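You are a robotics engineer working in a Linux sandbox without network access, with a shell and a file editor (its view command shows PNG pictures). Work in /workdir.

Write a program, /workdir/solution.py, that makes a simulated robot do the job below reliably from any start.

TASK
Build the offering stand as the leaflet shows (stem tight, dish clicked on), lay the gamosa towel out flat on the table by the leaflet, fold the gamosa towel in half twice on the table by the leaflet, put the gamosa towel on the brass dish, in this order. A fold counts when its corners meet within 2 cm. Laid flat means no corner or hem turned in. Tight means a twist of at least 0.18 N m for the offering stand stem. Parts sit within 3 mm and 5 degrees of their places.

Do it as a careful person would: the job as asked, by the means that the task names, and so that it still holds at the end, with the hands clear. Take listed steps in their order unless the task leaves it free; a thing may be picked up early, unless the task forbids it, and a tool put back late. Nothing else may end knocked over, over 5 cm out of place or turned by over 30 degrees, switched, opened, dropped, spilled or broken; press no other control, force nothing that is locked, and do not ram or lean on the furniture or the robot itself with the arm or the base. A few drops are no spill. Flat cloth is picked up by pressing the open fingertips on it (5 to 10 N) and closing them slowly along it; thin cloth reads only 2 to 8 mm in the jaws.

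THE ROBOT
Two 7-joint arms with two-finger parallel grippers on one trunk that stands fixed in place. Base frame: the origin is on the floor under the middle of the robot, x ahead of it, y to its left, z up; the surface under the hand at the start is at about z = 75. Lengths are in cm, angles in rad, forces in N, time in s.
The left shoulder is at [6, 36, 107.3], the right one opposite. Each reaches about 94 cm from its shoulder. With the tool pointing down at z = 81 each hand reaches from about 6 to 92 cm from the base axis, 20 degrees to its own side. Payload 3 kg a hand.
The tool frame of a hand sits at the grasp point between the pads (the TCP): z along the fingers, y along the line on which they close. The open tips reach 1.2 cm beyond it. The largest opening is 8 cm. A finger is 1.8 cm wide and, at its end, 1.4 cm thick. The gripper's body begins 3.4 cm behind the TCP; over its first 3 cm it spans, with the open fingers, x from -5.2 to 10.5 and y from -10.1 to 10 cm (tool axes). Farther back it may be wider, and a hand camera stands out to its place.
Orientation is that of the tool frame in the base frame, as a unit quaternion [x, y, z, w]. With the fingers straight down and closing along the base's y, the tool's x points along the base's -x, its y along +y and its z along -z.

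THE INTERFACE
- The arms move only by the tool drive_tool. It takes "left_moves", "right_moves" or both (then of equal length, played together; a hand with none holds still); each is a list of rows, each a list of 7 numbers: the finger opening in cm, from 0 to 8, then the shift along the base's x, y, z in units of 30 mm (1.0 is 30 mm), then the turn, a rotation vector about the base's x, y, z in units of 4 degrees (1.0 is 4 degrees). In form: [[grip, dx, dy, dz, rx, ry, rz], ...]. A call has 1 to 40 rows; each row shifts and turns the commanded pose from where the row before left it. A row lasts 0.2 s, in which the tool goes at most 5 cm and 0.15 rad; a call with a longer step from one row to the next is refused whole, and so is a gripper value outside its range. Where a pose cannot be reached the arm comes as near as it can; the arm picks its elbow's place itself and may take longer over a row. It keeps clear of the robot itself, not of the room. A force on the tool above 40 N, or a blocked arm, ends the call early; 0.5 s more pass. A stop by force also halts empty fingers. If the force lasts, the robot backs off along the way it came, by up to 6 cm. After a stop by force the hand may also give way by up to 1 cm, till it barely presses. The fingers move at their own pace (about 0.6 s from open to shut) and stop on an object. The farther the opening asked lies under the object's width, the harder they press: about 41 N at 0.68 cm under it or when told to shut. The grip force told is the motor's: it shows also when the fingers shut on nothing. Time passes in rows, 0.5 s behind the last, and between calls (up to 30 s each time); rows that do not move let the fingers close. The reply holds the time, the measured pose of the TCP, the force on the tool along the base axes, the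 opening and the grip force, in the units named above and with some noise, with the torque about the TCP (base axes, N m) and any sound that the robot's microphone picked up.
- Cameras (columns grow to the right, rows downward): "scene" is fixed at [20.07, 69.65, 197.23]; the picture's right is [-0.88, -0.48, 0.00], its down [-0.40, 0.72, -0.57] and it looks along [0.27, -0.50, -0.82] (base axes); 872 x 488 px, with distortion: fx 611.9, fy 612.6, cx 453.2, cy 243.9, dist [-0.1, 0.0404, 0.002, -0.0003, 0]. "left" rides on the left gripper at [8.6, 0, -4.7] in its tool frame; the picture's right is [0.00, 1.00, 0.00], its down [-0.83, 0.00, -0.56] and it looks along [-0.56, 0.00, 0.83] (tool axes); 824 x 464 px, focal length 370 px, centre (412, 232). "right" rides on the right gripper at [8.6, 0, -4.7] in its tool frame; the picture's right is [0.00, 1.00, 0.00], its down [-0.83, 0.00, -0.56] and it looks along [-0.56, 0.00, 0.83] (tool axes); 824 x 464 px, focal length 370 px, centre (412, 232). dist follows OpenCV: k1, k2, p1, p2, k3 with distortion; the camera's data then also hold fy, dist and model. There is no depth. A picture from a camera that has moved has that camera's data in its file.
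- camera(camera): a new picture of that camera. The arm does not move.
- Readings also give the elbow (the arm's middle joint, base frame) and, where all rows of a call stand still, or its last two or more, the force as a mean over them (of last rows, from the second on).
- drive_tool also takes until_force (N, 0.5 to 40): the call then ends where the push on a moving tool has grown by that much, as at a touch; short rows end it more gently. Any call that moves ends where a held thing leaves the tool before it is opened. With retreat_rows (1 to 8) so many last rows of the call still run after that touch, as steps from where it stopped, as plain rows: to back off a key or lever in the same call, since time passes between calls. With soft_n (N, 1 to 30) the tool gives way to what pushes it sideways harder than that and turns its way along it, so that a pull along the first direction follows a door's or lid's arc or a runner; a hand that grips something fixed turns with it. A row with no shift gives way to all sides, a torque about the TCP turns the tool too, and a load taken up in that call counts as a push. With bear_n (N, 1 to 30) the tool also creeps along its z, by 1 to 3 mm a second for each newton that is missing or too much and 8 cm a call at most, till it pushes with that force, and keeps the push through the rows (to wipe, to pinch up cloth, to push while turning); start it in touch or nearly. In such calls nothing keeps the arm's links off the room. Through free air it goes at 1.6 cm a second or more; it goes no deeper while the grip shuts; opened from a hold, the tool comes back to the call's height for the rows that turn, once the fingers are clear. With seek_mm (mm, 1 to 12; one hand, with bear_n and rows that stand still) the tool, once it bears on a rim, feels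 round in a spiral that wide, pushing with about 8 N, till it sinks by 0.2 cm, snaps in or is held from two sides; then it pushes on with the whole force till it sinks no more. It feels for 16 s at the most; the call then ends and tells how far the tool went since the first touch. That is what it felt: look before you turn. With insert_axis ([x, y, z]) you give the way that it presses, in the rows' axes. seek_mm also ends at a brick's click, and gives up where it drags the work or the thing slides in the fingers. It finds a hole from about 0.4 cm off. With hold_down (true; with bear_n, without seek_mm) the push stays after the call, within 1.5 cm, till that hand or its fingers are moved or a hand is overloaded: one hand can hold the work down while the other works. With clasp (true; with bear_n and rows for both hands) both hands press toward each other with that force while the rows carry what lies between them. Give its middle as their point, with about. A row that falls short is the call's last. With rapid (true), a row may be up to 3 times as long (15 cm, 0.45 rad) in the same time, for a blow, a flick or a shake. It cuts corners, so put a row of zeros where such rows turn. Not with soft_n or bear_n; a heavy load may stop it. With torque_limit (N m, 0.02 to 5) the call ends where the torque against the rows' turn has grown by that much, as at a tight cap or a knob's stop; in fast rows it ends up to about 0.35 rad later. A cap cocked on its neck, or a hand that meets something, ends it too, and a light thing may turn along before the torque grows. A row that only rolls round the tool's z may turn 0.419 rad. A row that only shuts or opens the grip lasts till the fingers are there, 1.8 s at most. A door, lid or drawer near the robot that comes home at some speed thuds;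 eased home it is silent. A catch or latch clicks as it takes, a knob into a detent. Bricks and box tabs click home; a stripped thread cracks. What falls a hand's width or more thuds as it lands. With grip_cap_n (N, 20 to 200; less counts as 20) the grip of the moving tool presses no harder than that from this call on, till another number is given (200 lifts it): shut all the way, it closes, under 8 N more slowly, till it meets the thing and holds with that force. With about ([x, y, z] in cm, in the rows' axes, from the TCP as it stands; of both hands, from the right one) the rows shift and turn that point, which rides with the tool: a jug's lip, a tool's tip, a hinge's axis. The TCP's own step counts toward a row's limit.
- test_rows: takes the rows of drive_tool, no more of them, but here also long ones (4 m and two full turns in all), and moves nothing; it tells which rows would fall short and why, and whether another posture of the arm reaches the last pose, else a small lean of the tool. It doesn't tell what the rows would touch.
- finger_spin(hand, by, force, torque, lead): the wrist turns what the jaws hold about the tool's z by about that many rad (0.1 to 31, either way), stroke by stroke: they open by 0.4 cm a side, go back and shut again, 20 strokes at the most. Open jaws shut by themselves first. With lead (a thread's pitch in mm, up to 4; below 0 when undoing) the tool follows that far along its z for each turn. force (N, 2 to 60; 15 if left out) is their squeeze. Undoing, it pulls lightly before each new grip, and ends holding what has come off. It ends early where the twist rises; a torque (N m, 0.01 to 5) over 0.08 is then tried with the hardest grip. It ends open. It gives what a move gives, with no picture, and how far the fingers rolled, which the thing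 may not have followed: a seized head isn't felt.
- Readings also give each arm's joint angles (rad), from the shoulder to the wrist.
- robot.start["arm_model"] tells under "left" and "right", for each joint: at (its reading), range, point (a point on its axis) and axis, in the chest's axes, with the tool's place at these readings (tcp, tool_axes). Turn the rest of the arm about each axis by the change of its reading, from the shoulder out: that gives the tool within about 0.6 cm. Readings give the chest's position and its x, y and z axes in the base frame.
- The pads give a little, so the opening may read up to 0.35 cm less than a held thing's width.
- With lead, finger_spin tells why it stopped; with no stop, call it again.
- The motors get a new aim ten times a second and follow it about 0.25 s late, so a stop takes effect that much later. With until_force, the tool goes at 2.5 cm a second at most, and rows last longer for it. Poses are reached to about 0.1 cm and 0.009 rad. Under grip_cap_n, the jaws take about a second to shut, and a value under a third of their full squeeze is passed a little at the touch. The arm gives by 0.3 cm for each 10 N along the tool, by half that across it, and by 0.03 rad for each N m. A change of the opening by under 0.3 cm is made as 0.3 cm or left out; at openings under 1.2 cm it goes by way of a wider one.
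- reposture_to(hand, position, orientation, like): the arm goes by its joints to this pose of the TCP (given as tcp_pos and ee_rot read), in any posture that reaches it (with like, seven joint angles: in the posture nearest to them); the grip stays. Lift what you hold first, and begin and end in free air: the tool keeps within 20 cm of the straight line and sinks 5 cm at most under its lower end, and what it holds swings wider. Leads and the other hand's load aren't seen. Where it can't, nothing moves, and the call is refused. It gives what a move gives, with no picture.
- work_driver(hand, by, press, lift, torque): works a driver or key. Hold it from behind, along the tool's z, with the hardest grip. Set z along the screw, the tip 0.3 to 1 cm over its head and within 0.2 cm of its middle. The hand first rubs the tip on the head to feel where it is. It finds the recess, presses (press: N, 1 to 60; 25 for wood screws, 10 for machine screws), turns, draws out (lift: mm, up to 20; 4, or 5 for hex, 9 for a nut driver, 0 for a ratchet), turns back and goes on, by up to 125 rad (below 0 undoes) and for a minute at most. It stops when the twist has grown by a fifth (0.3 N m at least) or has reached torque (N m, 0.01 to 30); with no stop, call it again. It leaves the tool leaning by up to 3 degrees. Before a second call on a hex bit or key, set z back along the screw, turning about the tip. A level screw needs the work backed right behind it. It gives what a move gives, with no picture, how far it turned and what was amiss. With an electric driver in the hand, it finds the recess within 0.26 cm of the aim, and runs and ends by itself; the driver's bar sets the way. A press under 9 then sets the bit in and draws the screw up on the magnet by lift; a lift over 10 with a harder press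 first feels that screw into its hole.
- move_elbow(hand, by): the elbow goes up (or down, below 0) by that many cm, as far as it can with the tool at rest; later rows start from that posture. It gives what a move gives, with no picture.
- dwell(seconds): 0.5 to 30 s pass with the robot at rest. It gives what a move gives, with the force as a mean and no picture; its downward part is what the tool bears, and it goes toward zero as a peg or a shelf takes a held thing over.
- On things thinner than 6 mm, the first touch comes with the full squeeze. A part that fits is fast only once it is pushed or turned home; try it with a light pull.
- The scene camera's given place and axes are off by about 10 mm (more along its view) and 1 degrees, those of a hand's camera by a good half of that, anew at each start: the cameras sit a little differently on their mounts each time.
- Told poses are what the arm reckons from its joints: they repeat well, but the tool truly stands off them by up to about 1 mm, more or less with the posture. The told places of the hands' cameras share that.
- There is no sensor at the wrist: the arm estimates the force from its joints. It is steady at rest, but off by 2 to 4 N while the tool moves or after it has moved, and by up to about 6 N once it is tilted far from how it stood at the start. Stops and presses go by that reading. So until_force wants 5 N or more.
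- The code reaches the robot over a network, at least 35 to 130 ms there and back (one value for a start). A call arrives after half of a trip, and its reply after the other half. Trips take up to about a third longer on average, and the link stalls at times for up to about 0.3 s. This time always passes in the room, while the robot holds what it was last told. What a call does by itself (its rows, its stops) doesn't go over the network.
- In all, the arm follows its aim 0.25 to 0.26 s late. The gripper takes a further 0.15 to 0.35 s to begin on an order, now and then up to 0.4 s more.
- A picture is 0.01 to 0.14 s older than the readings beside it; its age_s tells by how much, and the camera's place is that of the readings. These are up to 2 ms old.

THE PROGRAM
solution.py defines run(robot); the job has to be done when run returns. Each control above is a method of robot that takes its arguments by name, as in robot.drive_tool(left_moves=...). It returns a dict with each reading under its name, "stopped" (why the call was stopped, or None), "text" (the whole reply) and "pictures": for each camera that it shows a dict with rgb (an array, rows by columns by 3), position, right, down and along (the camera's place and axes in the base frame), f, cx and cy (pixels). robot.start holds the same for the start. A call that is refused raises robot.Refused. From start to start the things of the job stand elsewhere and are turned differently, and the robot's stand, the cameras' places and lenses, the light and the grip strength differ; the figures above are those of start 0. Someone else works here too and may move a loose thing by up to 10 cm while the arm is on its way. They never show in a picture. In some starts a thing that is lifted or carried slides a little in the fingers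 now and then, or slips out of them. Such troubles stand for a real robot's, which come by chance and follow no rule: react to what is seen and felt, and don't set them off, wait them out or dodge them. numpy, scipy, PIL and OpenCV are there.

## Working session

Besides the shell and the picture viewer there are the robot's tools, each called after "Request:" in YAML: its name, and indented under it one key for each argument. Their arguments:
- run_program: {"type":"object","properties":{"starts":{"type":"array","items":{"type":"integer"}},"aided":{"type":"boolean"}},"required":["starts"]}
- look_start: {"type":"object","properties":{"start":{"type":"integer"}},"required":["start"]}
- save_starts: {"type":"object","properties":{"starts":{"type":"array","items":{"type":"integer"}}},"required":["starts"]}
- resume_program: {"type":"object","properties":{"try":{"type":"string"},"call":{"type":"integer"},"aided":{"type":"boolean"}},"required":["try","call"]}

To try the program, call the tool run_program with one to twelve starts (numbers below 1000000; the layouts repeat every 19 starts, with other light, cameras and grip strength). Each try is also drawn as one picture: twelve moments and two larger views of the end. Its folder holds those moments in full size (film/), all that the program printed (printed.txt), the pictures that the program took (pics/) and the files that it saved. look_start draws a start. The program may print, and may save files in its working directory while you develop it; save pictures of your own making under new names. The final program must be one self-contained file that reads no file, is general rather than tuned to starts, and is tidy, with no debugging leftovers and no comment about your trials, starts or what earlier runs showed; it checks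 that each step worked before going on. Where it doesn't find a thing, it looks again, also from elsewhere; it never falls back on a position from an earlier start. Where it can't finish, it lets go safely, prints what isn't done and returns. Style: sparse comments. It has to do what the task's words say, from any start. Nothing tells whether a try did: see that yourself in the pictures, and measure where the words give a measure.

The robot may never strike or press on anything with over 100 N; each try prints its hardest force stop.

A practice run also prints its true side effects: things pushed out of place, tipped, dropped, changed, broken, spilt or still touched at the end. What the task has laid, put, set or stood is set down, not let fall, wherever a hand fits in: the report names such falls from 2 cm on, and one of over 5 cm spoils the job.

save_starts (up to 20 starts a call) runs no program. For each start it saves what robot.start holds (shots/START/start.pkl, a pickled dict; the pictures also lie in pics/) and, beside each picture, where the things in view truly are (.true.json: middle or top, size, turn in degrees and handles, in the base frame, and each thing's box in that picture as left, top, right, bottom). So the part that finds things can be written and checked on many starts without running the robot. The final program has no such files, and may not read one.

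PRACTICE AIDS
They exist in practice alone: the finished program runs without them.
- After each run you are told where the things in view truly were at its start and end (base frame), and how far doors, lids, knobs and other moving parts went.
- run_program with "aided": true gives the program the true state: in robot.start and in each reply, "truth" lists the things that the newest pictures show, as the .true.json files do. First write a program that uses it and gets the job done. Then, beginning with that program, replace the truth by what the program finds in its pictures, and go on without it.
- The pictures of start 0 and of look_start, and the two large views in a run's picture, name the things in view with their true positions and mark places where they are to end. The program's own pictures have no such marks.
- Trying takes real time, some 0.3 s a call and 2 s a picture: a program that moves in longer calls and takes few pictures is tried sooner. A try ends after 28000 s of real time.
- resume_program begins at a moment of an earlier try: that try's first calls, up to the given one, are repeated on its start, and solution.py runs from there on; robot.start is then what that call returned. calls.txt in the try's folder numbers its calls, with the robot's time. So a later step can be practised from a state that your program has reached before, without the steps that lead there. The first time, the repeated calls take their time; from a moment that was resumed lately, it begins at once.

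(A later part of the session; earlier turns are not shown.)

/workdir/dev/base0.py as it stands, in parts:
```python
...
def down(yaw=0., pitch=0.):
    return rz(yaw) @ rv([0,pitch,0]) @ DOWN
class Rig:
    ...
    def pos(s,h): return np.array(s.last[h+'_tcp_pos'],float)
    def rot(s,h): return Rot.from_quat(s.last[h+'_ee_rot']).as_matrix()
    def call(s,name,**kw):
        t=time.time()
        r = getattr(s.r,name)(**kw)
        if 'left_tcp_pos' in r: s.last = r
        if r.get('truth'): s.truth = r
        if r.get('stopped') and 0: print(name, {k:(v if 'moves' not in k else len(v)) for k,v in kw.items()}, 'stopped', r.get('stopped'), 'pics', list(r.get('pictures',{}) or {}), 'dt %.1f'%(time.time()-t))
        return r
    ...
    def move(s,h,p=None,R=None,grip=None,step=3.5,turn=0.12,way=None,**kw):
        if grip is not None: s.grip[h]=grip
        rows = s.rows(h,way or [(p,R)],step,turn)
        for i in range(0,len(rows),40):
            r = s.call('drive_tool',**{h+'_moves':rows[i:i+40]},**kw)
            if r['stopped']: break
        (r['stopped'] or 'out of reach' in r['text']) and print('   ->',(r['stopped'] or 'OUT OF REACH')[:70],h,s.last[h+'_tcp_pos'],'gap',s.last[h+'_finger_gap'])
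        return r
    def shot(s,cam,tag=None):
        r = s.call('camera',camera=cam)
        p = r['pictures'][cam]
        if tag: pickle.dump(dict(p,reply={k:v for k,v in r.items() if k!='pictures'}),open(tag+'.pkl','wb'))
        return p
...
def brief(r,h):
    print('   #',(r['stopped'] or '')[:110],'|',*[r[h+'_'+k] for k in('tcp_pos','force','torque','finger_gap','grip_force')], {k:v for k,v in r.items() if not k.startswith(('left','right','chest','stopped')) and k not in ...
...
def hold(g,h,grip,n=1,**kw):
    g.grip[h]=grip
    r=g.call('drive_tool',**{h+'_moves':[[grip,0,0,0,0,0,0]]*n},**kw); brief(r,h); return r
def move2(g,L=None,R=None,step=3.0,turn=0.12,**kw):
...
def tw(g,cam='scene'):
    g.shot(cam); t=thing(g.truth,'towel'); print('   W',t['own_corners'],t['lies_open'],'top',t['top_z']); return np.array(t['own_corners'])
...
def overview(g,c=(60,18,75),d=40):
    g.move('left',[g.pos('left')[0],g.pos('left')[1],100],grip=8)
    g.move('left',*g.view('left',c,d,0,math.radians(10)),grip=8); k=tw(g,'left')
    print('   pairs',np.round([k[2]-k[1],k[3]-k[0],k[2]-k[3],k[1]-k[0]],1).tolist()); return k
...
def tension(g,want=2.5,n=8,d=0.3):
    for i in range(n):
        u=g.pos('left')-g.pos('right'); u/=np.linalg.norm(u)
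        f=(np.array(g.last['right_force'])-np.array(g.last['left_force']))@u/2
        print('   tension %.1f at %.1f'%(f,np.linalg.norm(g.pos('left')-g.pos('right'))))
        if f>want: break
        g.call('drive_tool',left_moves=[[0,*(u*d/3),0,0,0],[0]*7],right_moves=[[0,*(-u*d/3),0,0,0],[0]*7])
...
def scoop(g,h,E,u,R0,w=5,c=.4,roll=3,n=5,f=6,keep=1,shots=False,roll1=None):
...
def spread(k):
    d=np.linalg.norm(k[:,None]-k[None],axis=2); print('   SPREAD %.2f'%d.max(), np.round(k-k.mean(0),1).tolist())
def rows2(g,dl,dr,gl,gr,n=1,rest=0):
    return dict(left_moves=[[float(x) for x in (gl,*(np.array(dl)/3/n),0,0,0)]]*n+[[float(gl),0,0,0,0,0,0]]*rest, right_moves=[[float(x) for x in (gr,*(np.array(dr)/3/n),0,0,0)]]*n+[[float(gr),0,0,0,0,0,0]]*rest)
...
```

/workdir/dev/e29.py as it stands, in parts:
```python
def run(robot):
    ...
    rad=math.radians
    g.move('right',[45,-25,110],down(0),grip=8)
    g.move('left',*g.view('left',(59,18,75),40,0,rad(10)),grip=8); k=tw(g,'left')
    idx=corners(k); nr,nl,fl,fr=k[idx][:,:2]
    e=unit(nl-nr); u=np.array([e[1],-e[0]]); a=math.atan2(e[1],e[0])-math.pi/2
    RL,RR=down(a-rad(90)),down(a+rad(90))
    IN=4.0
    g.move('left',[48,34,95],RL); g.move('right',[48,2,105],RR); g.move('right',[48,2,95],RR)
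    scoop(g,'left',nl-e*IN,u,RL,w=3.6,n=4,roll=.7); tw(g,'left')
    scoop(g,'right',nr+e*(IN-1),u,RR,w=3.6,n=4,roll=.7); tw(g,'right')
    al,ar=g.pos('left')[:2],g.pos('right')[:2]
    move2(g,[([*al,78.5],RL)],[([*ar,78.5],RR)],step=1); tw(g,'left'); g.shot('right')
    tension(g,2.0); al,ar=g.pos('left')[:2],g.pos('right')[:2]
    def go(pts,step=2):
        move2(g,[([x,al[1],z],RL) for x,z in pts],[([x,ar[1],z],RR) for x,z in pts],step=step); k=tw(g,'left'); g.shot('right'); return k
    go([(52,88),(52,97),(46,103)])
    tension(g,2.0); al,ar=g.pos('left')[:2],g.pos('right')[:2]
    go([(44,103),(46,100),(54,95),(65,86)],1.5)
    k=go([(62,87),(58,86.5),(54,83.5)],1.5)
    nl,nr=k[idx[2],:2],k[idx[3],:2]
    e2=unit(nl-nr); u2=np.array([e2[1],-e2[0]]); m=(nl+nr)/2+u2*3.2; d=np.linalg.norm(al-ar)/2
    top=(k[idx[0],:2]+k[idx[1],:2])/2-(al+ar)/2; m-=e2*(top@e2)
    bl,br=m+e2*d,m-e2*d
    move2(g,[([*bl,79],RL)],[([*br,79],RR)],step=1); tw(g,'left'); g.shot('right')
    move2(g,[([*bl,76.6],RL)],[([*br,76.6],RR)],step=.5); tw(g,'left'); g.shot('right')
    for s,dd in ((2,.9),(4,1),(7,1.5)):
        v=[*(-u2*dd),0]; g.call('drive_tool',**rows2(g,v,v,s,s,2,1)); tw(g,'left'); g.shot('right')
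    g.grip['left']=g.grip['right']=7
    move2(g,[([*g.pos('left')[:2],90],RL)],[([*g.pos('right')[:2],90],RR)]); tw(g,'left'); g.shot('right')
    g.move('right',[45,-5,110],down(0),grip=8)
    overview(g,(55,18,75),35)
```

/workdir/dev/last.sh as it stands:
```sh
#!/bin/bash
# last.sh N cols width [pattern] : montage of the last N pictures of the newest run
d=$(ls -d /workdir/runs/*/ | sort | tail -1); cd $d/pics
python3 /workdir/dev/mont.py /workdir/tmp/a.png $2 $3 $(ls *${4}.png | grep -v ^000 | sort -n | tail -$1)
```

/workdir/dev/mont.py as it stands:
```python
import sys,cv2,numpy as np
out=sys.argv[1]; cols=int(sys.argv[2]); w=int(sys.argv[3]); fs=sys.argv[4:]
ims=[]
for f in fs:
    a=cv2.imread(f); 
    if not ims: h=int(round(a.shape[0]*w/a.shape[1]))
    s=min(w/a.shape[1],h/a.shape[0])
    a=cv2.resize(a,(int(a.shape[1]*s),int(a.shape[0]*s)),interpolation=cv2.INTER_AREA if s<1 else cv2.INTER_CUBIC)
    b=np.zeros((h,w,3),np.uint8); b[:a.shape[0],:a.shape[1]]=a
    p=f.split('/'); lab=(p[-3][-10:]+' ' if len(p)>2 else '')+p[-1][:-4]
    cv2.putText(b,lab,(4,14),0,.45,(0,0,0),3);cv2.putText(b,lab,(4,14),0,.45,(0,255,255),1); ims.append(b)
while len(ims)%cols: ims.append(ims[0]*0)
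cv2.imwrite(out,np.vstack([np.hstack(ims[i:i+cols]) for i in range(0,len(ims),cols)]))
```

Request:
resume_program:
  try: "019_start2"
  call: 220
  aided: true

```text
start 2: the program ran to its end; ended at 409 s after 60 calls; force stops 0; side effects: none; picture: runs/038_start2/film.png
truly, at the start (base frame, cm): offering stand foot middle [65.0, -30.5, 80.3], turned -90.0 degrees; petal ring middle [48.4, -17.5, 75.6], turned 8.0 degrees; silver collar middle [50.0, -28.1, 76.0], turned 5.0 degrees; offering stand stem middle [49.0, -37.4, 77.4], turned -170.0 degrees; brass dish middle [64.0, -4.0, 76.7], turned -90.0 degrees; gamosa towel middle [57.5, 26.8, 76.9], its own corners [[51.3, 30.7, 76.1], [51.1, 17.8, 78.3], [60.0, 12.0, 76.1], [63.4, 31.8, 75.1]], 28% lying open; table by the leaflet top [64.5, 0.0, 75.0], turned -90.0 degrees; brass dish top [64.0, -4.0, 76.5], turned -90.0 degrees; offering stand leaflet middle [90.0, 0.0, 88.3], turned -90.0 degrees
truly, at the end (base frame, cm): offering stand foot middle [65.3, -31.2, 80.3], turned -93.0 degrees; petal ring middle [65.3, -31.3, 82.0], turned -1.0 degrees; silver collar middle [65.3, -31.2, 83.6], turned 1.0 degrees; brass dish middle [65.3, -31.2, 91.8], turned -87.0 degrees; gamosa towel middle [53.9, 16.7, 75.3], its own corners [[47.5, -3.9, 75.6], [47.6, 37.2, 75.1], [47.9, 36.5, 75.4], [49.1, -3.8, 75.3]], 52% lying open; table by the leaflet top [64.5, 0.0, 75.0], turned -90.0 degrees; brass dish top [65.3, -31.2, 91.5], turned -87.0 degrees; offering stand leaflet middle [90.0, 0.0, 88.3], turned -90.0 degrees
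9
   #  | [49.4, 32.77, 76.34] [-4.0, 0.2, 5.6] [-0.05, -0.14, 0.06] 0.22 41.7 {'clock': 363.2}
   W [[72.7, -3.5, 75.1], [72.0, 38.0, 75.1], [48.5, 36.5, 75.3], [46.5, -2.4, 75.1]] 0.96 top 76.8
   -> stopped in row 6 (right hand): the force on the tool changed by as muc right [47.92, 0.65, 76.33] gap 3.66
   #  | [49.64, 0.7, 76.37] [-0.1, 0.5, 7.1] [-0.23, 0.23, -0.02] 0.22 41.9 {'clock': 374.1}
   W [[72.5, -3.6, 75.1], [72.0, 38.0, 75.1], [48.5, 36.5, 75.3], [48.4, -1.9, 75.1]] 0.94 top 76.8
   =>   [49.35, 32.85, 78.45] [-2.3, 0.8, -0.3] 0.22 [49.62, 0.64, 78.23] [1.1, 1.8, 1.0] 0.22
   W [[72.5, -3.6, 75.1], [72.0, 38.0, 75.1], [48.7, 36.6, 77.4], [48.6, -2.2, 76.8]] 0.93 top 78.9
   tension 0.5 at 32.2
   tension 0.8 at 32.7
   tension 1.1 at 33.4
   tension 1.6 at 33.9
   tension 4.9 at 34.3
   =>   [46.03, 33.82, 102.99] [-2.0, -4.4, -1.1] 0.22 [46.03, -0.46, 102.88] [1.4, 6.0, -0.9] 0.22
   W [[46.6, -3.5, 78.4], [47.1, 37.0, 78.5], [45.0, 37.5, 102.1], [45.0, -3.3, 101.6]] 0.07 top 103.4
   tension 5.2 at 34.3
   =>   [64.9, 33.76, 86.15] [-2.9, -6.6, 1.2] 0.22 [64.88, -0.46, 86.19] [1.2, 6.1, 0.8] 0.22
   W [[47.9, -3.7, 75.6], [47.6, 37.2, 75.1], [63.9, 37.4, 85.1], [63.8, -3.3, 84.7]] 0.69 top 86.6
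   =>   [54.02, 33.88, 83.49] [-2.6, -5.6, 0.6] 0.22 [53.96, -0.45, 83.43] [0.8, 6.0, 0.5] 0.22
   W [[47.9, -3.7, 75.6], [47.6, 37.2, 75.1], [53.2, 37.7, 82.4], [53.1, -3.3, 82.0]] 0.51 top 83.8
   =>   [50.92, 33.48, 78.99] [-2.0, -5.0, -0.1] 0.22 [51.18, -0.82, 79.05] [1.4, 5.7, 1.2] 0.22
   W [[47.8, -3.9, 75.6], [47.6, 37.2, 75.1], [49.9, 37.2, 77.9], [50.3, -3.7, 77.6]] 0.5 top 79.4
   =>   [50.74, 33.42, 76.54] [-2.4, -3.4, 1.0] 0.22 [51.1, -0.81, 76.57] [2.2, 5.8, 1.1] 0.22
   W [[47.8, -3.8, 75.6], [47.7, 37.2, 75.1], [50.5, 37.3, 75.5], [50.1, -3.7, 75.2]] 0.52 top 77.0
   W [[47.6, -4.0, 75.4], [47.8, 37.2, 75.1], [48.4, 36.5, 75.3], [49.1, -3.7, 75.3]] 0.52 top 76.9
   W [[47.6, -3.9, 75.5], [47.6, 37.2, 75.1], [47.8, 36.3, 75.4], [49.2, -3.7, 75.3]] 0.52 top 76.9
   W [[47.5, -3.9, 75.7], [47.6, 37.2, 75.1], [47.9, 36.3, 75.4], [49.1, -3.8, 75.3]] 0.52 top 76.9
   =>   [47.36, 33.49, 89.98] [-2.5, 0.1, -0.8] 7.03 [47.69, -1.0, 90.03] [0.2, 1.0, -0.1] 7.03
   W [[47.5, -3.9, 75.6], [47.6, 37.2, 75.1], [47.9, 36.5, 75.4], [49.1, -3.8, 75.3]] 0.52 top 76.9
   W [[47.5, -3.9, 75.6], [47.6, 37.2, 75.1], [47.9, 36.5, 75.4], [49.1, -3.8, 75.3]] 0.52 top 76.9
   pairs [[0.3, -0.7, 0.3], [1.6, 0.1, -0.3], [-1.2, 40.3, 0.1], [0.1, 41.1, -0.5]]
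```

```bash
cd /workdir/dev; bash last.sh 20 4 450
```

```text
(no output)
```

View /workdir/tmp/a.png

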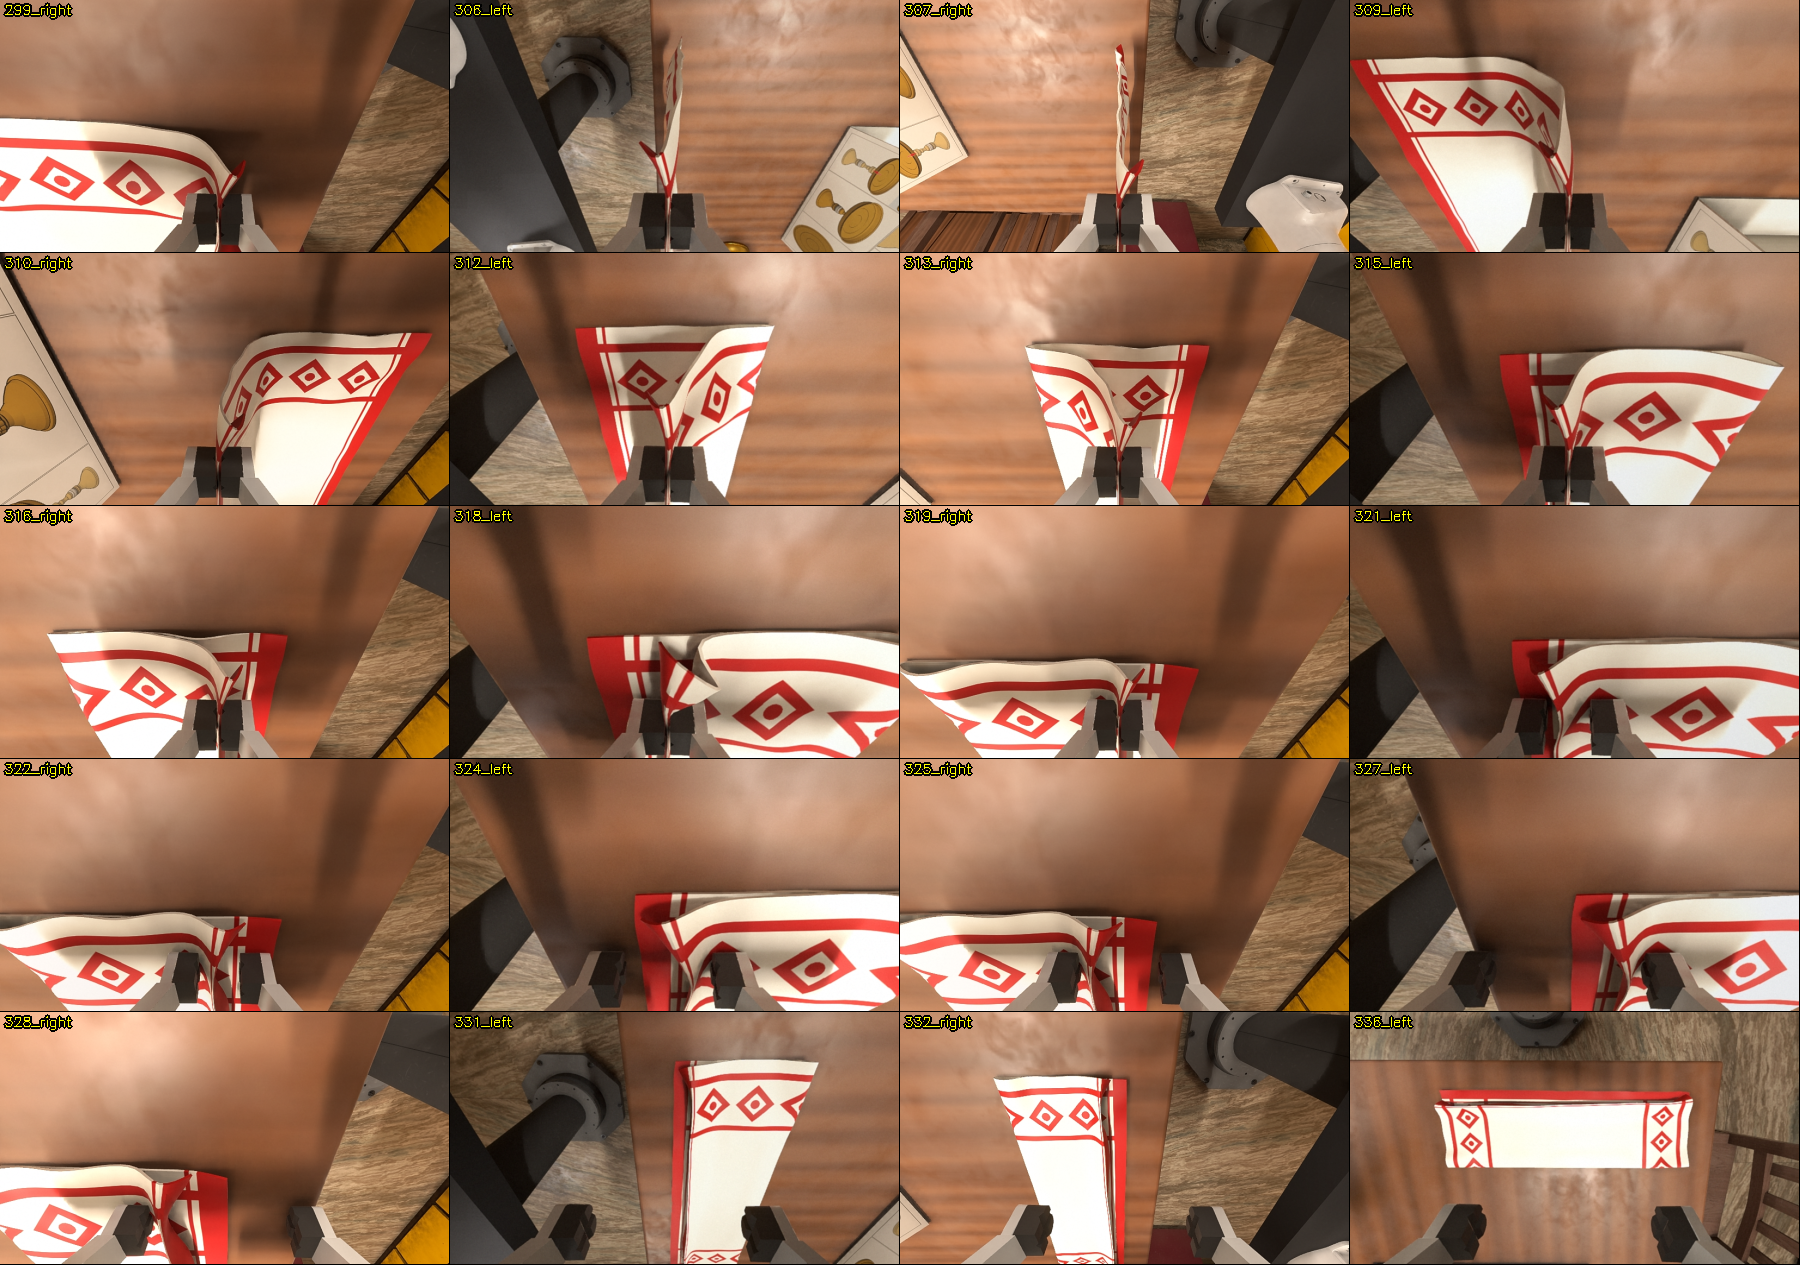

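```bash
cd /workdir/dev
python3 - <<'E'
s=open('e29.py').read()
s=s.replace("w=3.6,n=4,roll=.7","w=3.6,n=4,roll=0,c=-1.1").replace("tension(g,2.0); al,ar=g.pos('left')[:2],g.pos('right')[:2]\n    def","tension(g,1.3); al,ar=g.pos('left')[:2],g.pos('right')[:2]\n    def").replace("u2*3.2","u2*4.5").replace("    tension(g,2.0); al,ar=g.pos('left')[:2],g.pos('right')[:2]\n","")
s=s.replace("go([(52,88),(52,97),(46,103)])","go([(53,88),(53,96),(46,102)])").replace("go([(44,103),(46,100),(54,95),(65,86)],1.5)","go([(44,102),(46,98.5),(54,94),(64,85.5)],1.5)").replace("[(62,87),(58,86.5),(54,83.5)]","[(62,86),(58,85.5),(55,83)]")
a=s.index("    move2(g,[([*bl,79]"); b=s.index("    g.grip['left']=g.grip['right']=7")
s=s[:a]+"""    move2(g,[([*(bl-u2*.7),78],RL)],[([*(br-u2*.7),78],RR)],step=1); tw(g,'left'); g.shot('right')
    move2(g,[([*bl,76.5],RL)],[([*br,76.5],RR)],step=.5); tw(g,'left'); g.shot('right')
    for s,dd in ((0,0),(1.4,.6),(2.6,.6),(3.8,.6)):
        v=[*(-u2*dd),0]; q=g.call('drive_tool',**rows2(g,v,v,s,s,2,1),bear_n=5); brief(q,'left'); brief(q,'right')
        if s: tw(g,'left'); g.shot('right')
"""+s[b:].replace("=7","=3.8")
open('e30.py','w').write(s)
E
cat base0.py e30.py > ../solution.py
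```

```text
(no output)
```

Request:
resume_program:
  try: "019_start2"
  call: 220
  aided: true

```text
start 2: the program ran to its end; ended at 409 s after 60 calls; force stops 0; side effects: none; picture: runs/039_start2/film.png
truly, at the start (base frame, cm): offering stand foot middle [65.0, -30.5, 80.3], turned -90.0 degrees; petal ring middle [48.4, -17.5, 75.6], turned 8.0 degrees; silver collar middle [50.0, -28.1, 76.0], turned 5.0 degrees; offering stand stem middle [49.0, -37.4, 77.4], turned -170.0 degrees; brass dish middle [64.0, -4.0, 76.7], turned -90.0 degrees; gamosa towel middle [57.5, 26.8, 76.9], its own corners [[51.3, 30.7, 76.1], [51.1, 17.8, 78.3], [60.0, 12.0, 76.1], [63.4, 31.8, 75.1]], 28% lying open; table by the leaflet top [64.5, 0.0, 75.0], turned -90.0 degrees; brass dish top [64.0, -4.0, 76.5], turned -90.0 degrees; offering stand leaflet middle [90.0, 0.0, 88.3], turned -90.0 degrees
truly, at the end (base frame, cm): offering stand foot middle [65.3, -31.2, 80.3], turned -93.0 degrees; petal ring middle [65.3, -31.3, 82.0], turned -1.0 degrees; silver collar middle [65.3, -31.2, 83.6], turned 1.0 degrees; brass dish middle [65.3, -31.2, 91.8], turned -87.0 degrees; gamosa towel middle [53.7, 16.6, 75.3], its own corners [[48.8, -4.7, 75.3], [44.8, 36.3, 75.1], [47.5, 36.4, 76.4], [49.3, -3.7, 75.4]], 52% lying open; table by the leaflet top [64.5, 0.0, 75.0], turned -90.0 degrees; brass dish top [65.3, -31.2, 91.5], turned -87.0 degrees; offering stand leaflet middle [90.0, 0.0, 88.3], turned -90.0 degrees
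 79.5
   tension -0.0 at 32.2
   tension 0.2 at 32.8
   tension 0.4 at 33.4
   tension 3.4 at 33.8
   =>   [46.0, 33.61, 101.97] [-2.1, -4.4, -2.0] 0.26 [46.1, -0.26, 101.92] [1.4, 4.4, 0.2] 0.22
   W [[43.4, -4.5, 81.0], [47.1, 36.5, 79.6], [43.8, 35.4, 100.7], [44.1, -2.7, 100.6]] 0.13 top 102.8
   =>   [63.95, 33.56, 85.67] [-2.0, -1.8, 0.4] 0.26 [63.91, -0.13, 85.69] [2.8, 3.1, 0.1] 0.22
   W [[50.0, -4.7, 75.4], [47.9, 36.6, 75.1], [61.8, 35.7, 84.3], [62.0, -2.6, 84.4]] 0.62 top 86.7
   =>   [54.97, 33.63, 83.02] [-2.8, -4.0, 1.3] 0.26 [55.04, -0.17, 82.94] [1.4, 4.2, 1.6] 0.22
   W [[50.0, -4.6, 75.4], [47.9, 36.6, 75.1], [52.9, 36.2, 81.7], [53.1, -2.6, 81.6]] 0.47 top 83.9
   =>   [51.96, 33.0, 77.98] [-2.8, -2.6, -0.7] 0.26 [53.62, -0.69, 78.11] [0.8, 4.6, 2.0] 0.22
   W [[50.0, -4.6, 75.4], [47.9, 36.6, 75.1], [49.9, 35.4, 76.6], [51.6, -3.1, 76.7]] 0.46 top 78.9
   =>   [52.58, 33.16, 76.48] [-2.5, -2.8, 1.2] 0.26 [54.23, -0.51, 76.58] [0.3, 3.7, 4.0] 0.22
   W [[50.0, -4.6, 75.4], [47.9, 36.6, 75.1], [50.4, 35.4, 76.3], [52.5, -3.3, 75.9]] 0.49 top 77.9
   #  | [52.62, 33.15, 76.44] [-3.6, -2.8, 4.8] [0.05, -0.09, 0.09] 0.26 9.1 {'clock': 394.4}
   #  | [54.24, -0.5, 76.57] [-0.3, 3.1, 4.9] [0.01, 0.07, 0.2] 0.22 41.6 {'clock': 394.4}
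   #  | [52.09, 33.24, 76.42] [-1.0, -0.7, 4.2] [0.03, -0.17, 0.0] 1.33 0.0 {'clock': 395.6}
   #  | [53.76, -0.66, 76.46] [2.9, 1.4, 3.4] [-0.06, 0.18, 0.09] 1.41 0.1 {'clock': 395.6}
   W [[49.6, -4.7, 75.3], [47.2, 36.6, 75.1], [50.1, 35.8, 76.7], [51.6, -3.5, 75.3]] 0.5 top 77.1
   #  | [51.45, 33.23, 76.42] [0.2, -0.2, 4.5] [0.08, -0.06, -0.06] 2.63 0.0 {'clock': 397.1}
   #  | [53.13, -0.72, 76.47] [1.9, 0.7, 4.0] [-0.11, 0.09, 0.02] 2.63 0.1 {'clock': 397.1}
   W [[49.1, -4.7, 75.3], [45.9, 36.5, 75.1], [48.9, 35.9, 76.7], [50.2, -3.5, 75.3]] 0.52 top 77.0
   #  | [50.87, 33.22, 76.43] [0.3, 0.1, 5.3] [0.02, -0.1, 0.03] 3.77 0.1 {'clock': 398.5}
   #  | [52.58, -0.69, 76.47] [2.2, 0.1, 5.9] [0.01, 0.13, 0.01] 3.81 0.1 {'clock': 398.5}
   W [[48.8, -4.7, 75.2], [44.8, 36.4, 75.1], [47.6, 36.5, 76.2], [49.1, -3.5, 75.3]] 0.52 top 76.9
   =>   [50.8, 33.18, 89.73] [-2.5, -0.2, -1.4] 3.81 [52.51, -0.76, 89.81] [0.8, 1.3, -0.5] 3.81
   W [[48.8, -4.7, 75.3], [44.8, 36.3, 75.1], [47.5, 36.4, 76.4], [49.3, -3.7, 75.4]] 0.52 top 76.8
   W [[48.8, -4.7, 75.3], [44.8, 36.3, 75.1], [47.5, 36.4, 76.4], [49.3, -3.7, 75.4]] 0.52 top 76.8
   pairs [[2.7, 0.1, 1.3], [0.5, 1.0, 0.1], [-1.8, 40.1, 1.0], [-4.0, 41.0, -0.2]]
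```

```bash
cd /workdir/dev; bash last.sh 20 4 450; tail -32 ../runs/039*/printed.txt | cut -c1-150 | head -0
```

```text
(no output)
```

View /workdir/tmp/a.png

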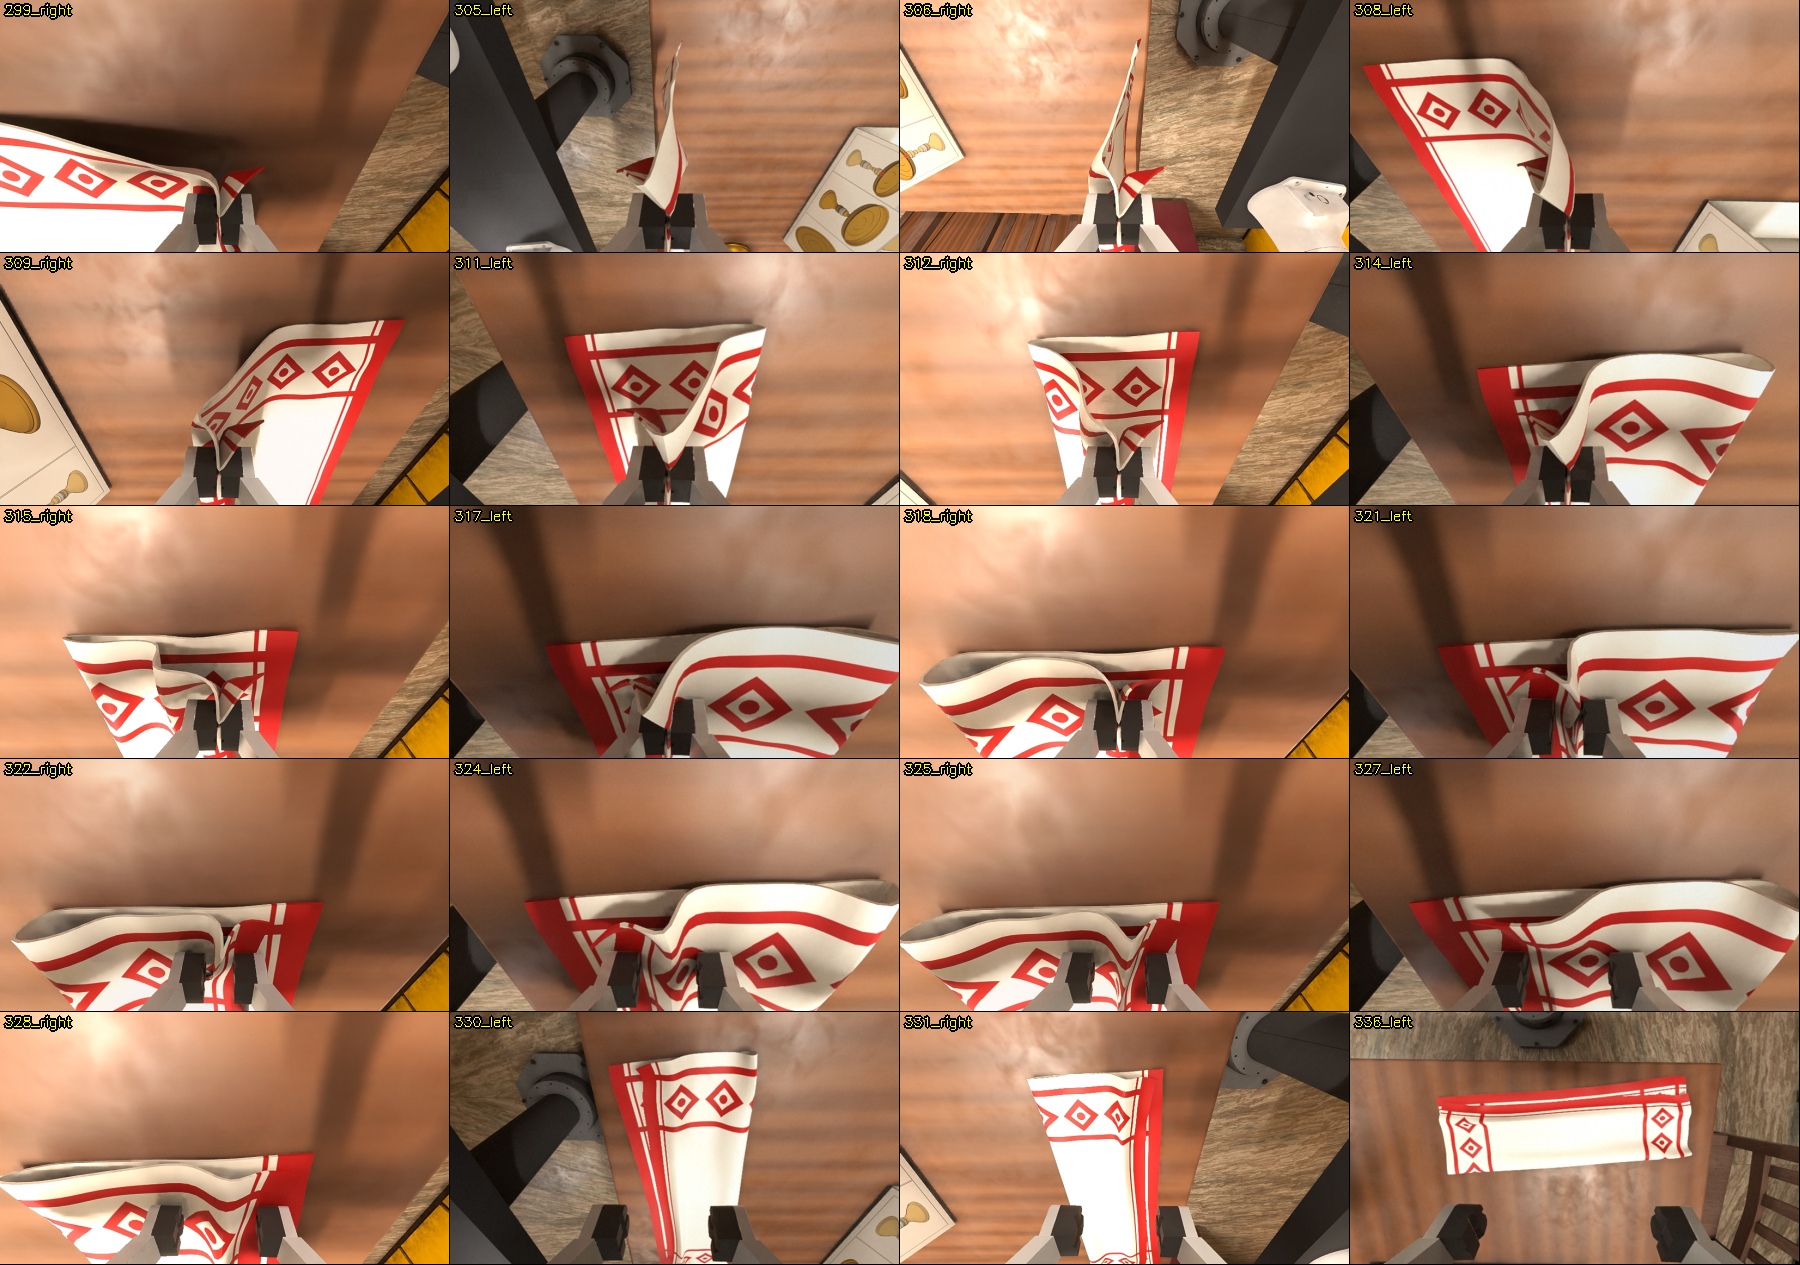

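```bash
cd /workdir/dev
tail -42 ../runs/038_start2/calls.txt | tr '\n' ';'
```

```text
239 370.8 s drive_tool;240 372.6 s drive_tool;241 374.1 s drive_tool;242 374.2 s camera;243 375.4 s drive_tool;244 375.5 s camera;245 375.6 s camera;246 376.6 s drive_tool;247 377.6 s drive_tool;248 378.5 s drive_tool;249 379.5 s drive_tool;250 383.3 s drive_tool;251 383.4 s camera;252 383.5 s camera;253 388.5 s drive_tool;254 388.5 s camera;255 388.6 s camera;256 391.2 s drive_tool;257 391.3 s camera;258 391.4 s camera;259 393.2 s drive_tool;260 393.2 s camera;261 393.3 s camera;262 394.9 s drive_tool;263 395.0 s camera;264 395.1 s camera;265 396.3 s drive_tool;266 396.3 s camera;267 396.4 s camera;268 397.8 s drive_tool;269 397.9 s camera;270 398.0 s camera;271 399.1 s drive_tool;272 399.2 s camera;273 399.3 s camera;274 400.9 s drive_tool;275 401.0 s camera;276 401.1 s camera;277 404.5 s drive_tool;278 405.6 s drive_tool;279 409.0 s drive_tool;280 409.1 s camera;
```

```bash
cd /workdir/dev; cat > e31.py <<'E'
def run(robot):
    g = Rig(robot); g.truth=robot.start; g.grip={'left':0,'right':0}
    RL,RR=g.rot('left'),g.rot('right'); tw(g,'left')
    q=g.call('drive_tool',**rows2(g,[0,0.6,0],[0,-0.0,0],0,0,1,0)) if 0 else None
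    q=g.call('drive_tool',**rows2(g,[0,-.25,0],[0,.25,0],0,0,1,0)); brief(q,'left')
    q=g.call('drive_tool',**rows2(g,[0,0,0],[0,0,0],7,7,1,1)); tw(g,'left'); g.shot('right')
    g.grip['left']=g.grip['right']=7
    move2(g,[([*g.pos('left')[:2],90],RL)],[([*g.pos('right')[:2],90],RR)]); tw(g,'left'); g.shot('right')
    g.move('right',[45,-5,110],down(0),grip=8)
    overview(g,(55,18,75),35)
E
cat base0.py e31.py > ../solution.py
```

```text
(no output)
```

Request:
resume_program:
  try: "038_start2"
  call: 259
  aided: true

```text
start 2: the program ran to its end; ended at 406 s after 12 calls; force stops 0; side effects: none; picture: runs/040_start2/film.png
truly, at the start (base frame, cm): offering stand foot middle [65.0, -30.5, 80.3], turned -90.0 degrees; petal ring middle [48.4, -17.5, 75.6], turned 8.0 degrees; silver collar middle [50.0, -28.1, 76.0], turned 5.0 degrees; offering stand stem middle [49.0, -37.4, 77.4], turned -170.0 degrees; brass dish middle [64.0, -4.0, 76.7], turned -90.0 degrees; gamosa towel middle [57.5, 26.8, 76.9], its own corners [[51.3, 30.7, 76.1], [51.1, 17.8, 78.3], [60.0, 12.0, 76.1], [63.4, 31.8, 75.1]], 28% lying open; table by the leaflet top [64.5, 0.0, 75.0], turned -90.0 degrees; brass dish top [64.0, -4.0, 76.5], turned -90.0 degrees; offering stand leaflet middle [90.0, 0.0, 88.3], turned -90.0 degrees
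truly, at the end (base frame, cm): offering stand foot middle [65.3, -31.2, 80.3], turned -93.0 degrees; petal ring middle [65.3, -31.3, 82.0], turned -1.0 degrees; silver collar middle [65.3, -31.2, 83.6], turned 1.0 degrees; brass dish middle [65.3, -31.2, 91.8], turned -87.0 degrees; gamosa towel middle [53.7, 16.8, 75.3], its own corners [[47.6, -3.9, 75.4], [47.6, 37.2, 75.1], [46.8, 36.9, 75.2], [48.2, -3.9, 75.5]], 51% lying open; table by the leaflet top [64.5, 0.0, 75.0], turned -90.0 degrees; brass dish top [65.3, -31.2, 91.5], turned -87.0 degrees; offering stand leaflet middle [90.0, 0.0, 88.3], turned -90.0 degrees
   W [[47.8, -3.9, 75.6], [47.6, 37.2, 75.1], [49.9, 37.2, 77.9], [50.3, -3.7, 77.6]] 0.5 top 79.4
   #  | [50.88, 33.36, 78.91] [-2.2, -1.6, 0.2] [0.09, -0.11, 0.0] 0.22 42.0 {'clock': 394.0}
   W [[47.6, -3.9, 75.4], [47.6, 37.2, 75.1], [46.8, 36.9, 75.2], [48.2, -3.9, 75.5]] 0.51 top 76.8
   =>   [50.85, 33.38, 90.03] [-2.0, 0.4, -2.3] 6.99 [51.15, -0.73, 89.93] [2.3, 0.1, -0.4] 6.96
   W [[47.6, -3.9, 75.4], [47.6, 37.2, 75.1], [46.8, 36.9, 75.2], [48.2, -3.9, 75.5]] 0.51 top 76.8
   W [[47.6, -3.9, 75.4], [47.6, 37.2, 75.1], [46.8, 36.9, 75.2], [48.2, -3.9, 75.5]] 0.51 top 76.8
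   pairs [[-0.8, -0.3, 0.1], [0.6, 0.0, 0.1], [-1.4, 40.8, -0.3], [0.0, 41.1, -0.3]]
```

```bash
cd /workdir/dev; bash last.sh 6 3 560
```

```text
(no output)
```

View /workdir/tmp/a.png

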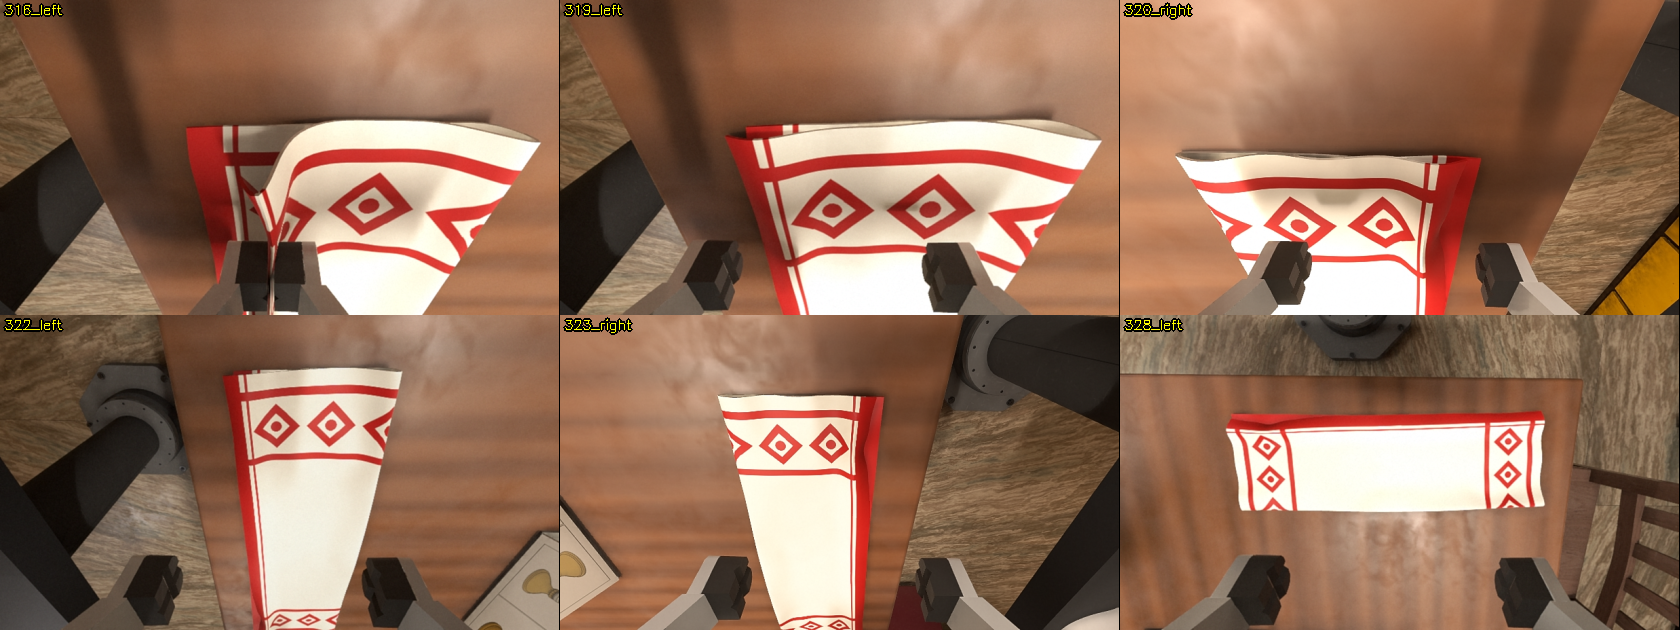

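```bash
cd /workdir/dev
tail -2 ../runs/040_start2/calls.txt
cat > e32.py <<'E'
def run(robot):
    g = Rig(robot); g.truth=robot.start
    rad=math.radians; h='left'
    g.move('right',[45,-30,110],down(0),grip=8)
    k=tw(g,'left'); E=(k[1,:2]+k[2,:2])/2+[5.0,0]; E[1]=max(k[1,1],k[2,1])
    scoop(g,h,E,(0,-1),down(0),w=3.8,n=4,roll=1.5); R=down(0); X=E[0]
    g.move(h,g.pos(h)+[0,0,2],step=1); k=tw(g,h)
    a=g.pos(h)[:2]; c=(k[0,:2]+k[3,:2])/2; b=c+[5.0,3.4]
    def pose(t):
        s=(1-math.cos(t*math.pi))/2
        return [*(a+(b-a)*s),78.3+1.2*t+13*math.sin(t*math.pi)], R
    for ts in ((.1,.2,.3,.4,.5),(.6,.7,.8),(.9,1)):
        g.move(h,way=[pose(t) for t in ts],step=1.5); tw(g,h)
    hold(g,h,7,2); spread(tw(g,h))
    g.move(h,g.pos(h)+[0,0,10]); tw(g,h)
    spread(overview(g,(54,6,75),25))
E
cat base0.py e32.py > ../solution.py
```

```text
270 405.7 s drive_tool
271 405.8 s camera
```

Request:
resume_program:
  try: "040_start2"
  call: 271
  aided: true

```text
start 2: the program ran to its end; ended at 436 s after 24 calls; force stops 0; side effects: none; picture: runs/041_start2/film.png
truly, at the start (base frame, cm): offering stand foot middle [65.0, -30.5, 80.3], turned -90.0 degrees; petal ring middle [48.4, -17.5, 75.6], turned 8.0 degrees; silver collar middle [50.0, -28.1, 76.0], turned 5.0 degrees; offering stand stem middle [49.0, -37.4, 77.4], turned -170.0 degrees; brass dish middle [64.0, -4.0, 76.7], turned -90.0 degrees; gamosa towel middle [57.5, 26.8, 76.9], its own corners [[51.3, 30.7, 76.1], [51.1, 17.8, 78.3], [60.0, 12.0, 76.1], [63.4, 31.8, 75.1]], 28% lying open; table by the leaflet top [64.5, 0.0, 75.0], turned -90.0 degrees; brass dish top [64.0, -4.0, 76.5], turned -90.0 degrees; offering stand leaflet middle [90.0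, 0.0, 88.3], turned -90.0 degrees
truly, at the end (base frame, cm): offering stand foot middle [65.3, -31.2, 80.3], turned -93.0 degrees; silver collar middle [65.3, -31.2, 83.6], turned 1.0 degrees; brass dish middle [65.3, -31.2, 91.8], turned -87.0 degrees; gamosa towel middle [52.9, 8.5, 75.7], its own corners [[47.6, -3.9, 75.2], [41.5, 14.3, 75.0], [49.8, -4.4, 75.9], [48.0, -4.0, 75.3]], 33% lying open; table by the leaflet top [64.5, 0.0, 75.0], turned -90.0 degrees; brass dish top [65.3, -31.2, 91.5], turned -87.0 degrees; offering stand leaflet middle [90.0, 0.0, 88.3], turned -90.0 degrees
   W [[47.6, -3.9, 75.4], [47.6, 37.2, 75.1], [46.8, 36.9, 75.2], [48.2, -3.9, 75.5]] 0.51 top 76.8
   -> stopped in row 6 (left hand): the force on the tool changed by as much left [52.25, 35.68, 76.52] gap 3.74
   #  | [52.24, 33.84, 76.46] [-1.7, 3.2, 6.5] [-0.01, -0.05, 0.05] 0.26 6.0 {'clock': 419.4}
   W [[47.6, -3.9, 75.4], [47.3, 36.2, 75.1], [47.5, 34.8, 78.2], [48.2, -3.9, 75.5]] 0.5 top 78.5
   W [[47.6, -3.9, 75.4], [43.9, 24.6, 75.1], [48.1, 16.9, 92.0], [48.2, -3.9, 75.5]] 0.39 top 92.2
   W [[47.6, -3.9, 75.5], [41.8, 13.9, 75.1], [48.1, 3.1, 86.7], [48.2, -3.9, 75.5]] 0.34 top 87.0
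   W [[47.6, -3.9, 75.2], [41.5, 14.3, 75.0], [48.4, -1.9, 79.3], [48.0, -4.0, 75.3]] 0.33 top 79.7
   #  | [52.89, -0.52, 79.49] [-1.8, -1.3, 0.3] [0.36, -0.13, 0.02] 6.99 0.2 {'clock': 431.7}
   W [[47.6, -3.9, 75.2], [41.5, 14.3, 75.0], [49.8, -4.4, 75.9], [48.0, -4.0, 75.3]] 0.33 top 79.1
   SPREAD 20.48 [[0.9, -4.4, -0.1], [-5.2, 13.8, -0.3], [3.1, -4.9, 0.6], [1.3, -4.5, -0.0]]
   W [[47.6, -3.9, 75.2], [41.5, 14.3, 75.0], [49.8, -4.4, 75.9], [48.0, -4.0, 75.3]] 0.33 top 79.1
   W [[47.6, -3.9, 75.2], [41.5, 14.3, 75.0], [49.8, -4.4, 75.9], [48.0, -4.0, 75.3]] 0.33 top 79.1
   pairs [[8.3, -18.7, 0.9], [0.4, -0.1, 0.1], [1.8, -0.4, 0.6], [-6.1, 18.2, -0.2]]
   SPREAD 20.48 [[0.9, -4.4, -0.1], [-5.2, 13.8, -0.3], [3.1, -4.9, 0.6], [1.3, -4.5, -0.0]]
```

```bash
cd /workdir/dev; bash last.sh 8 4 450
```

```text
(no output)
```

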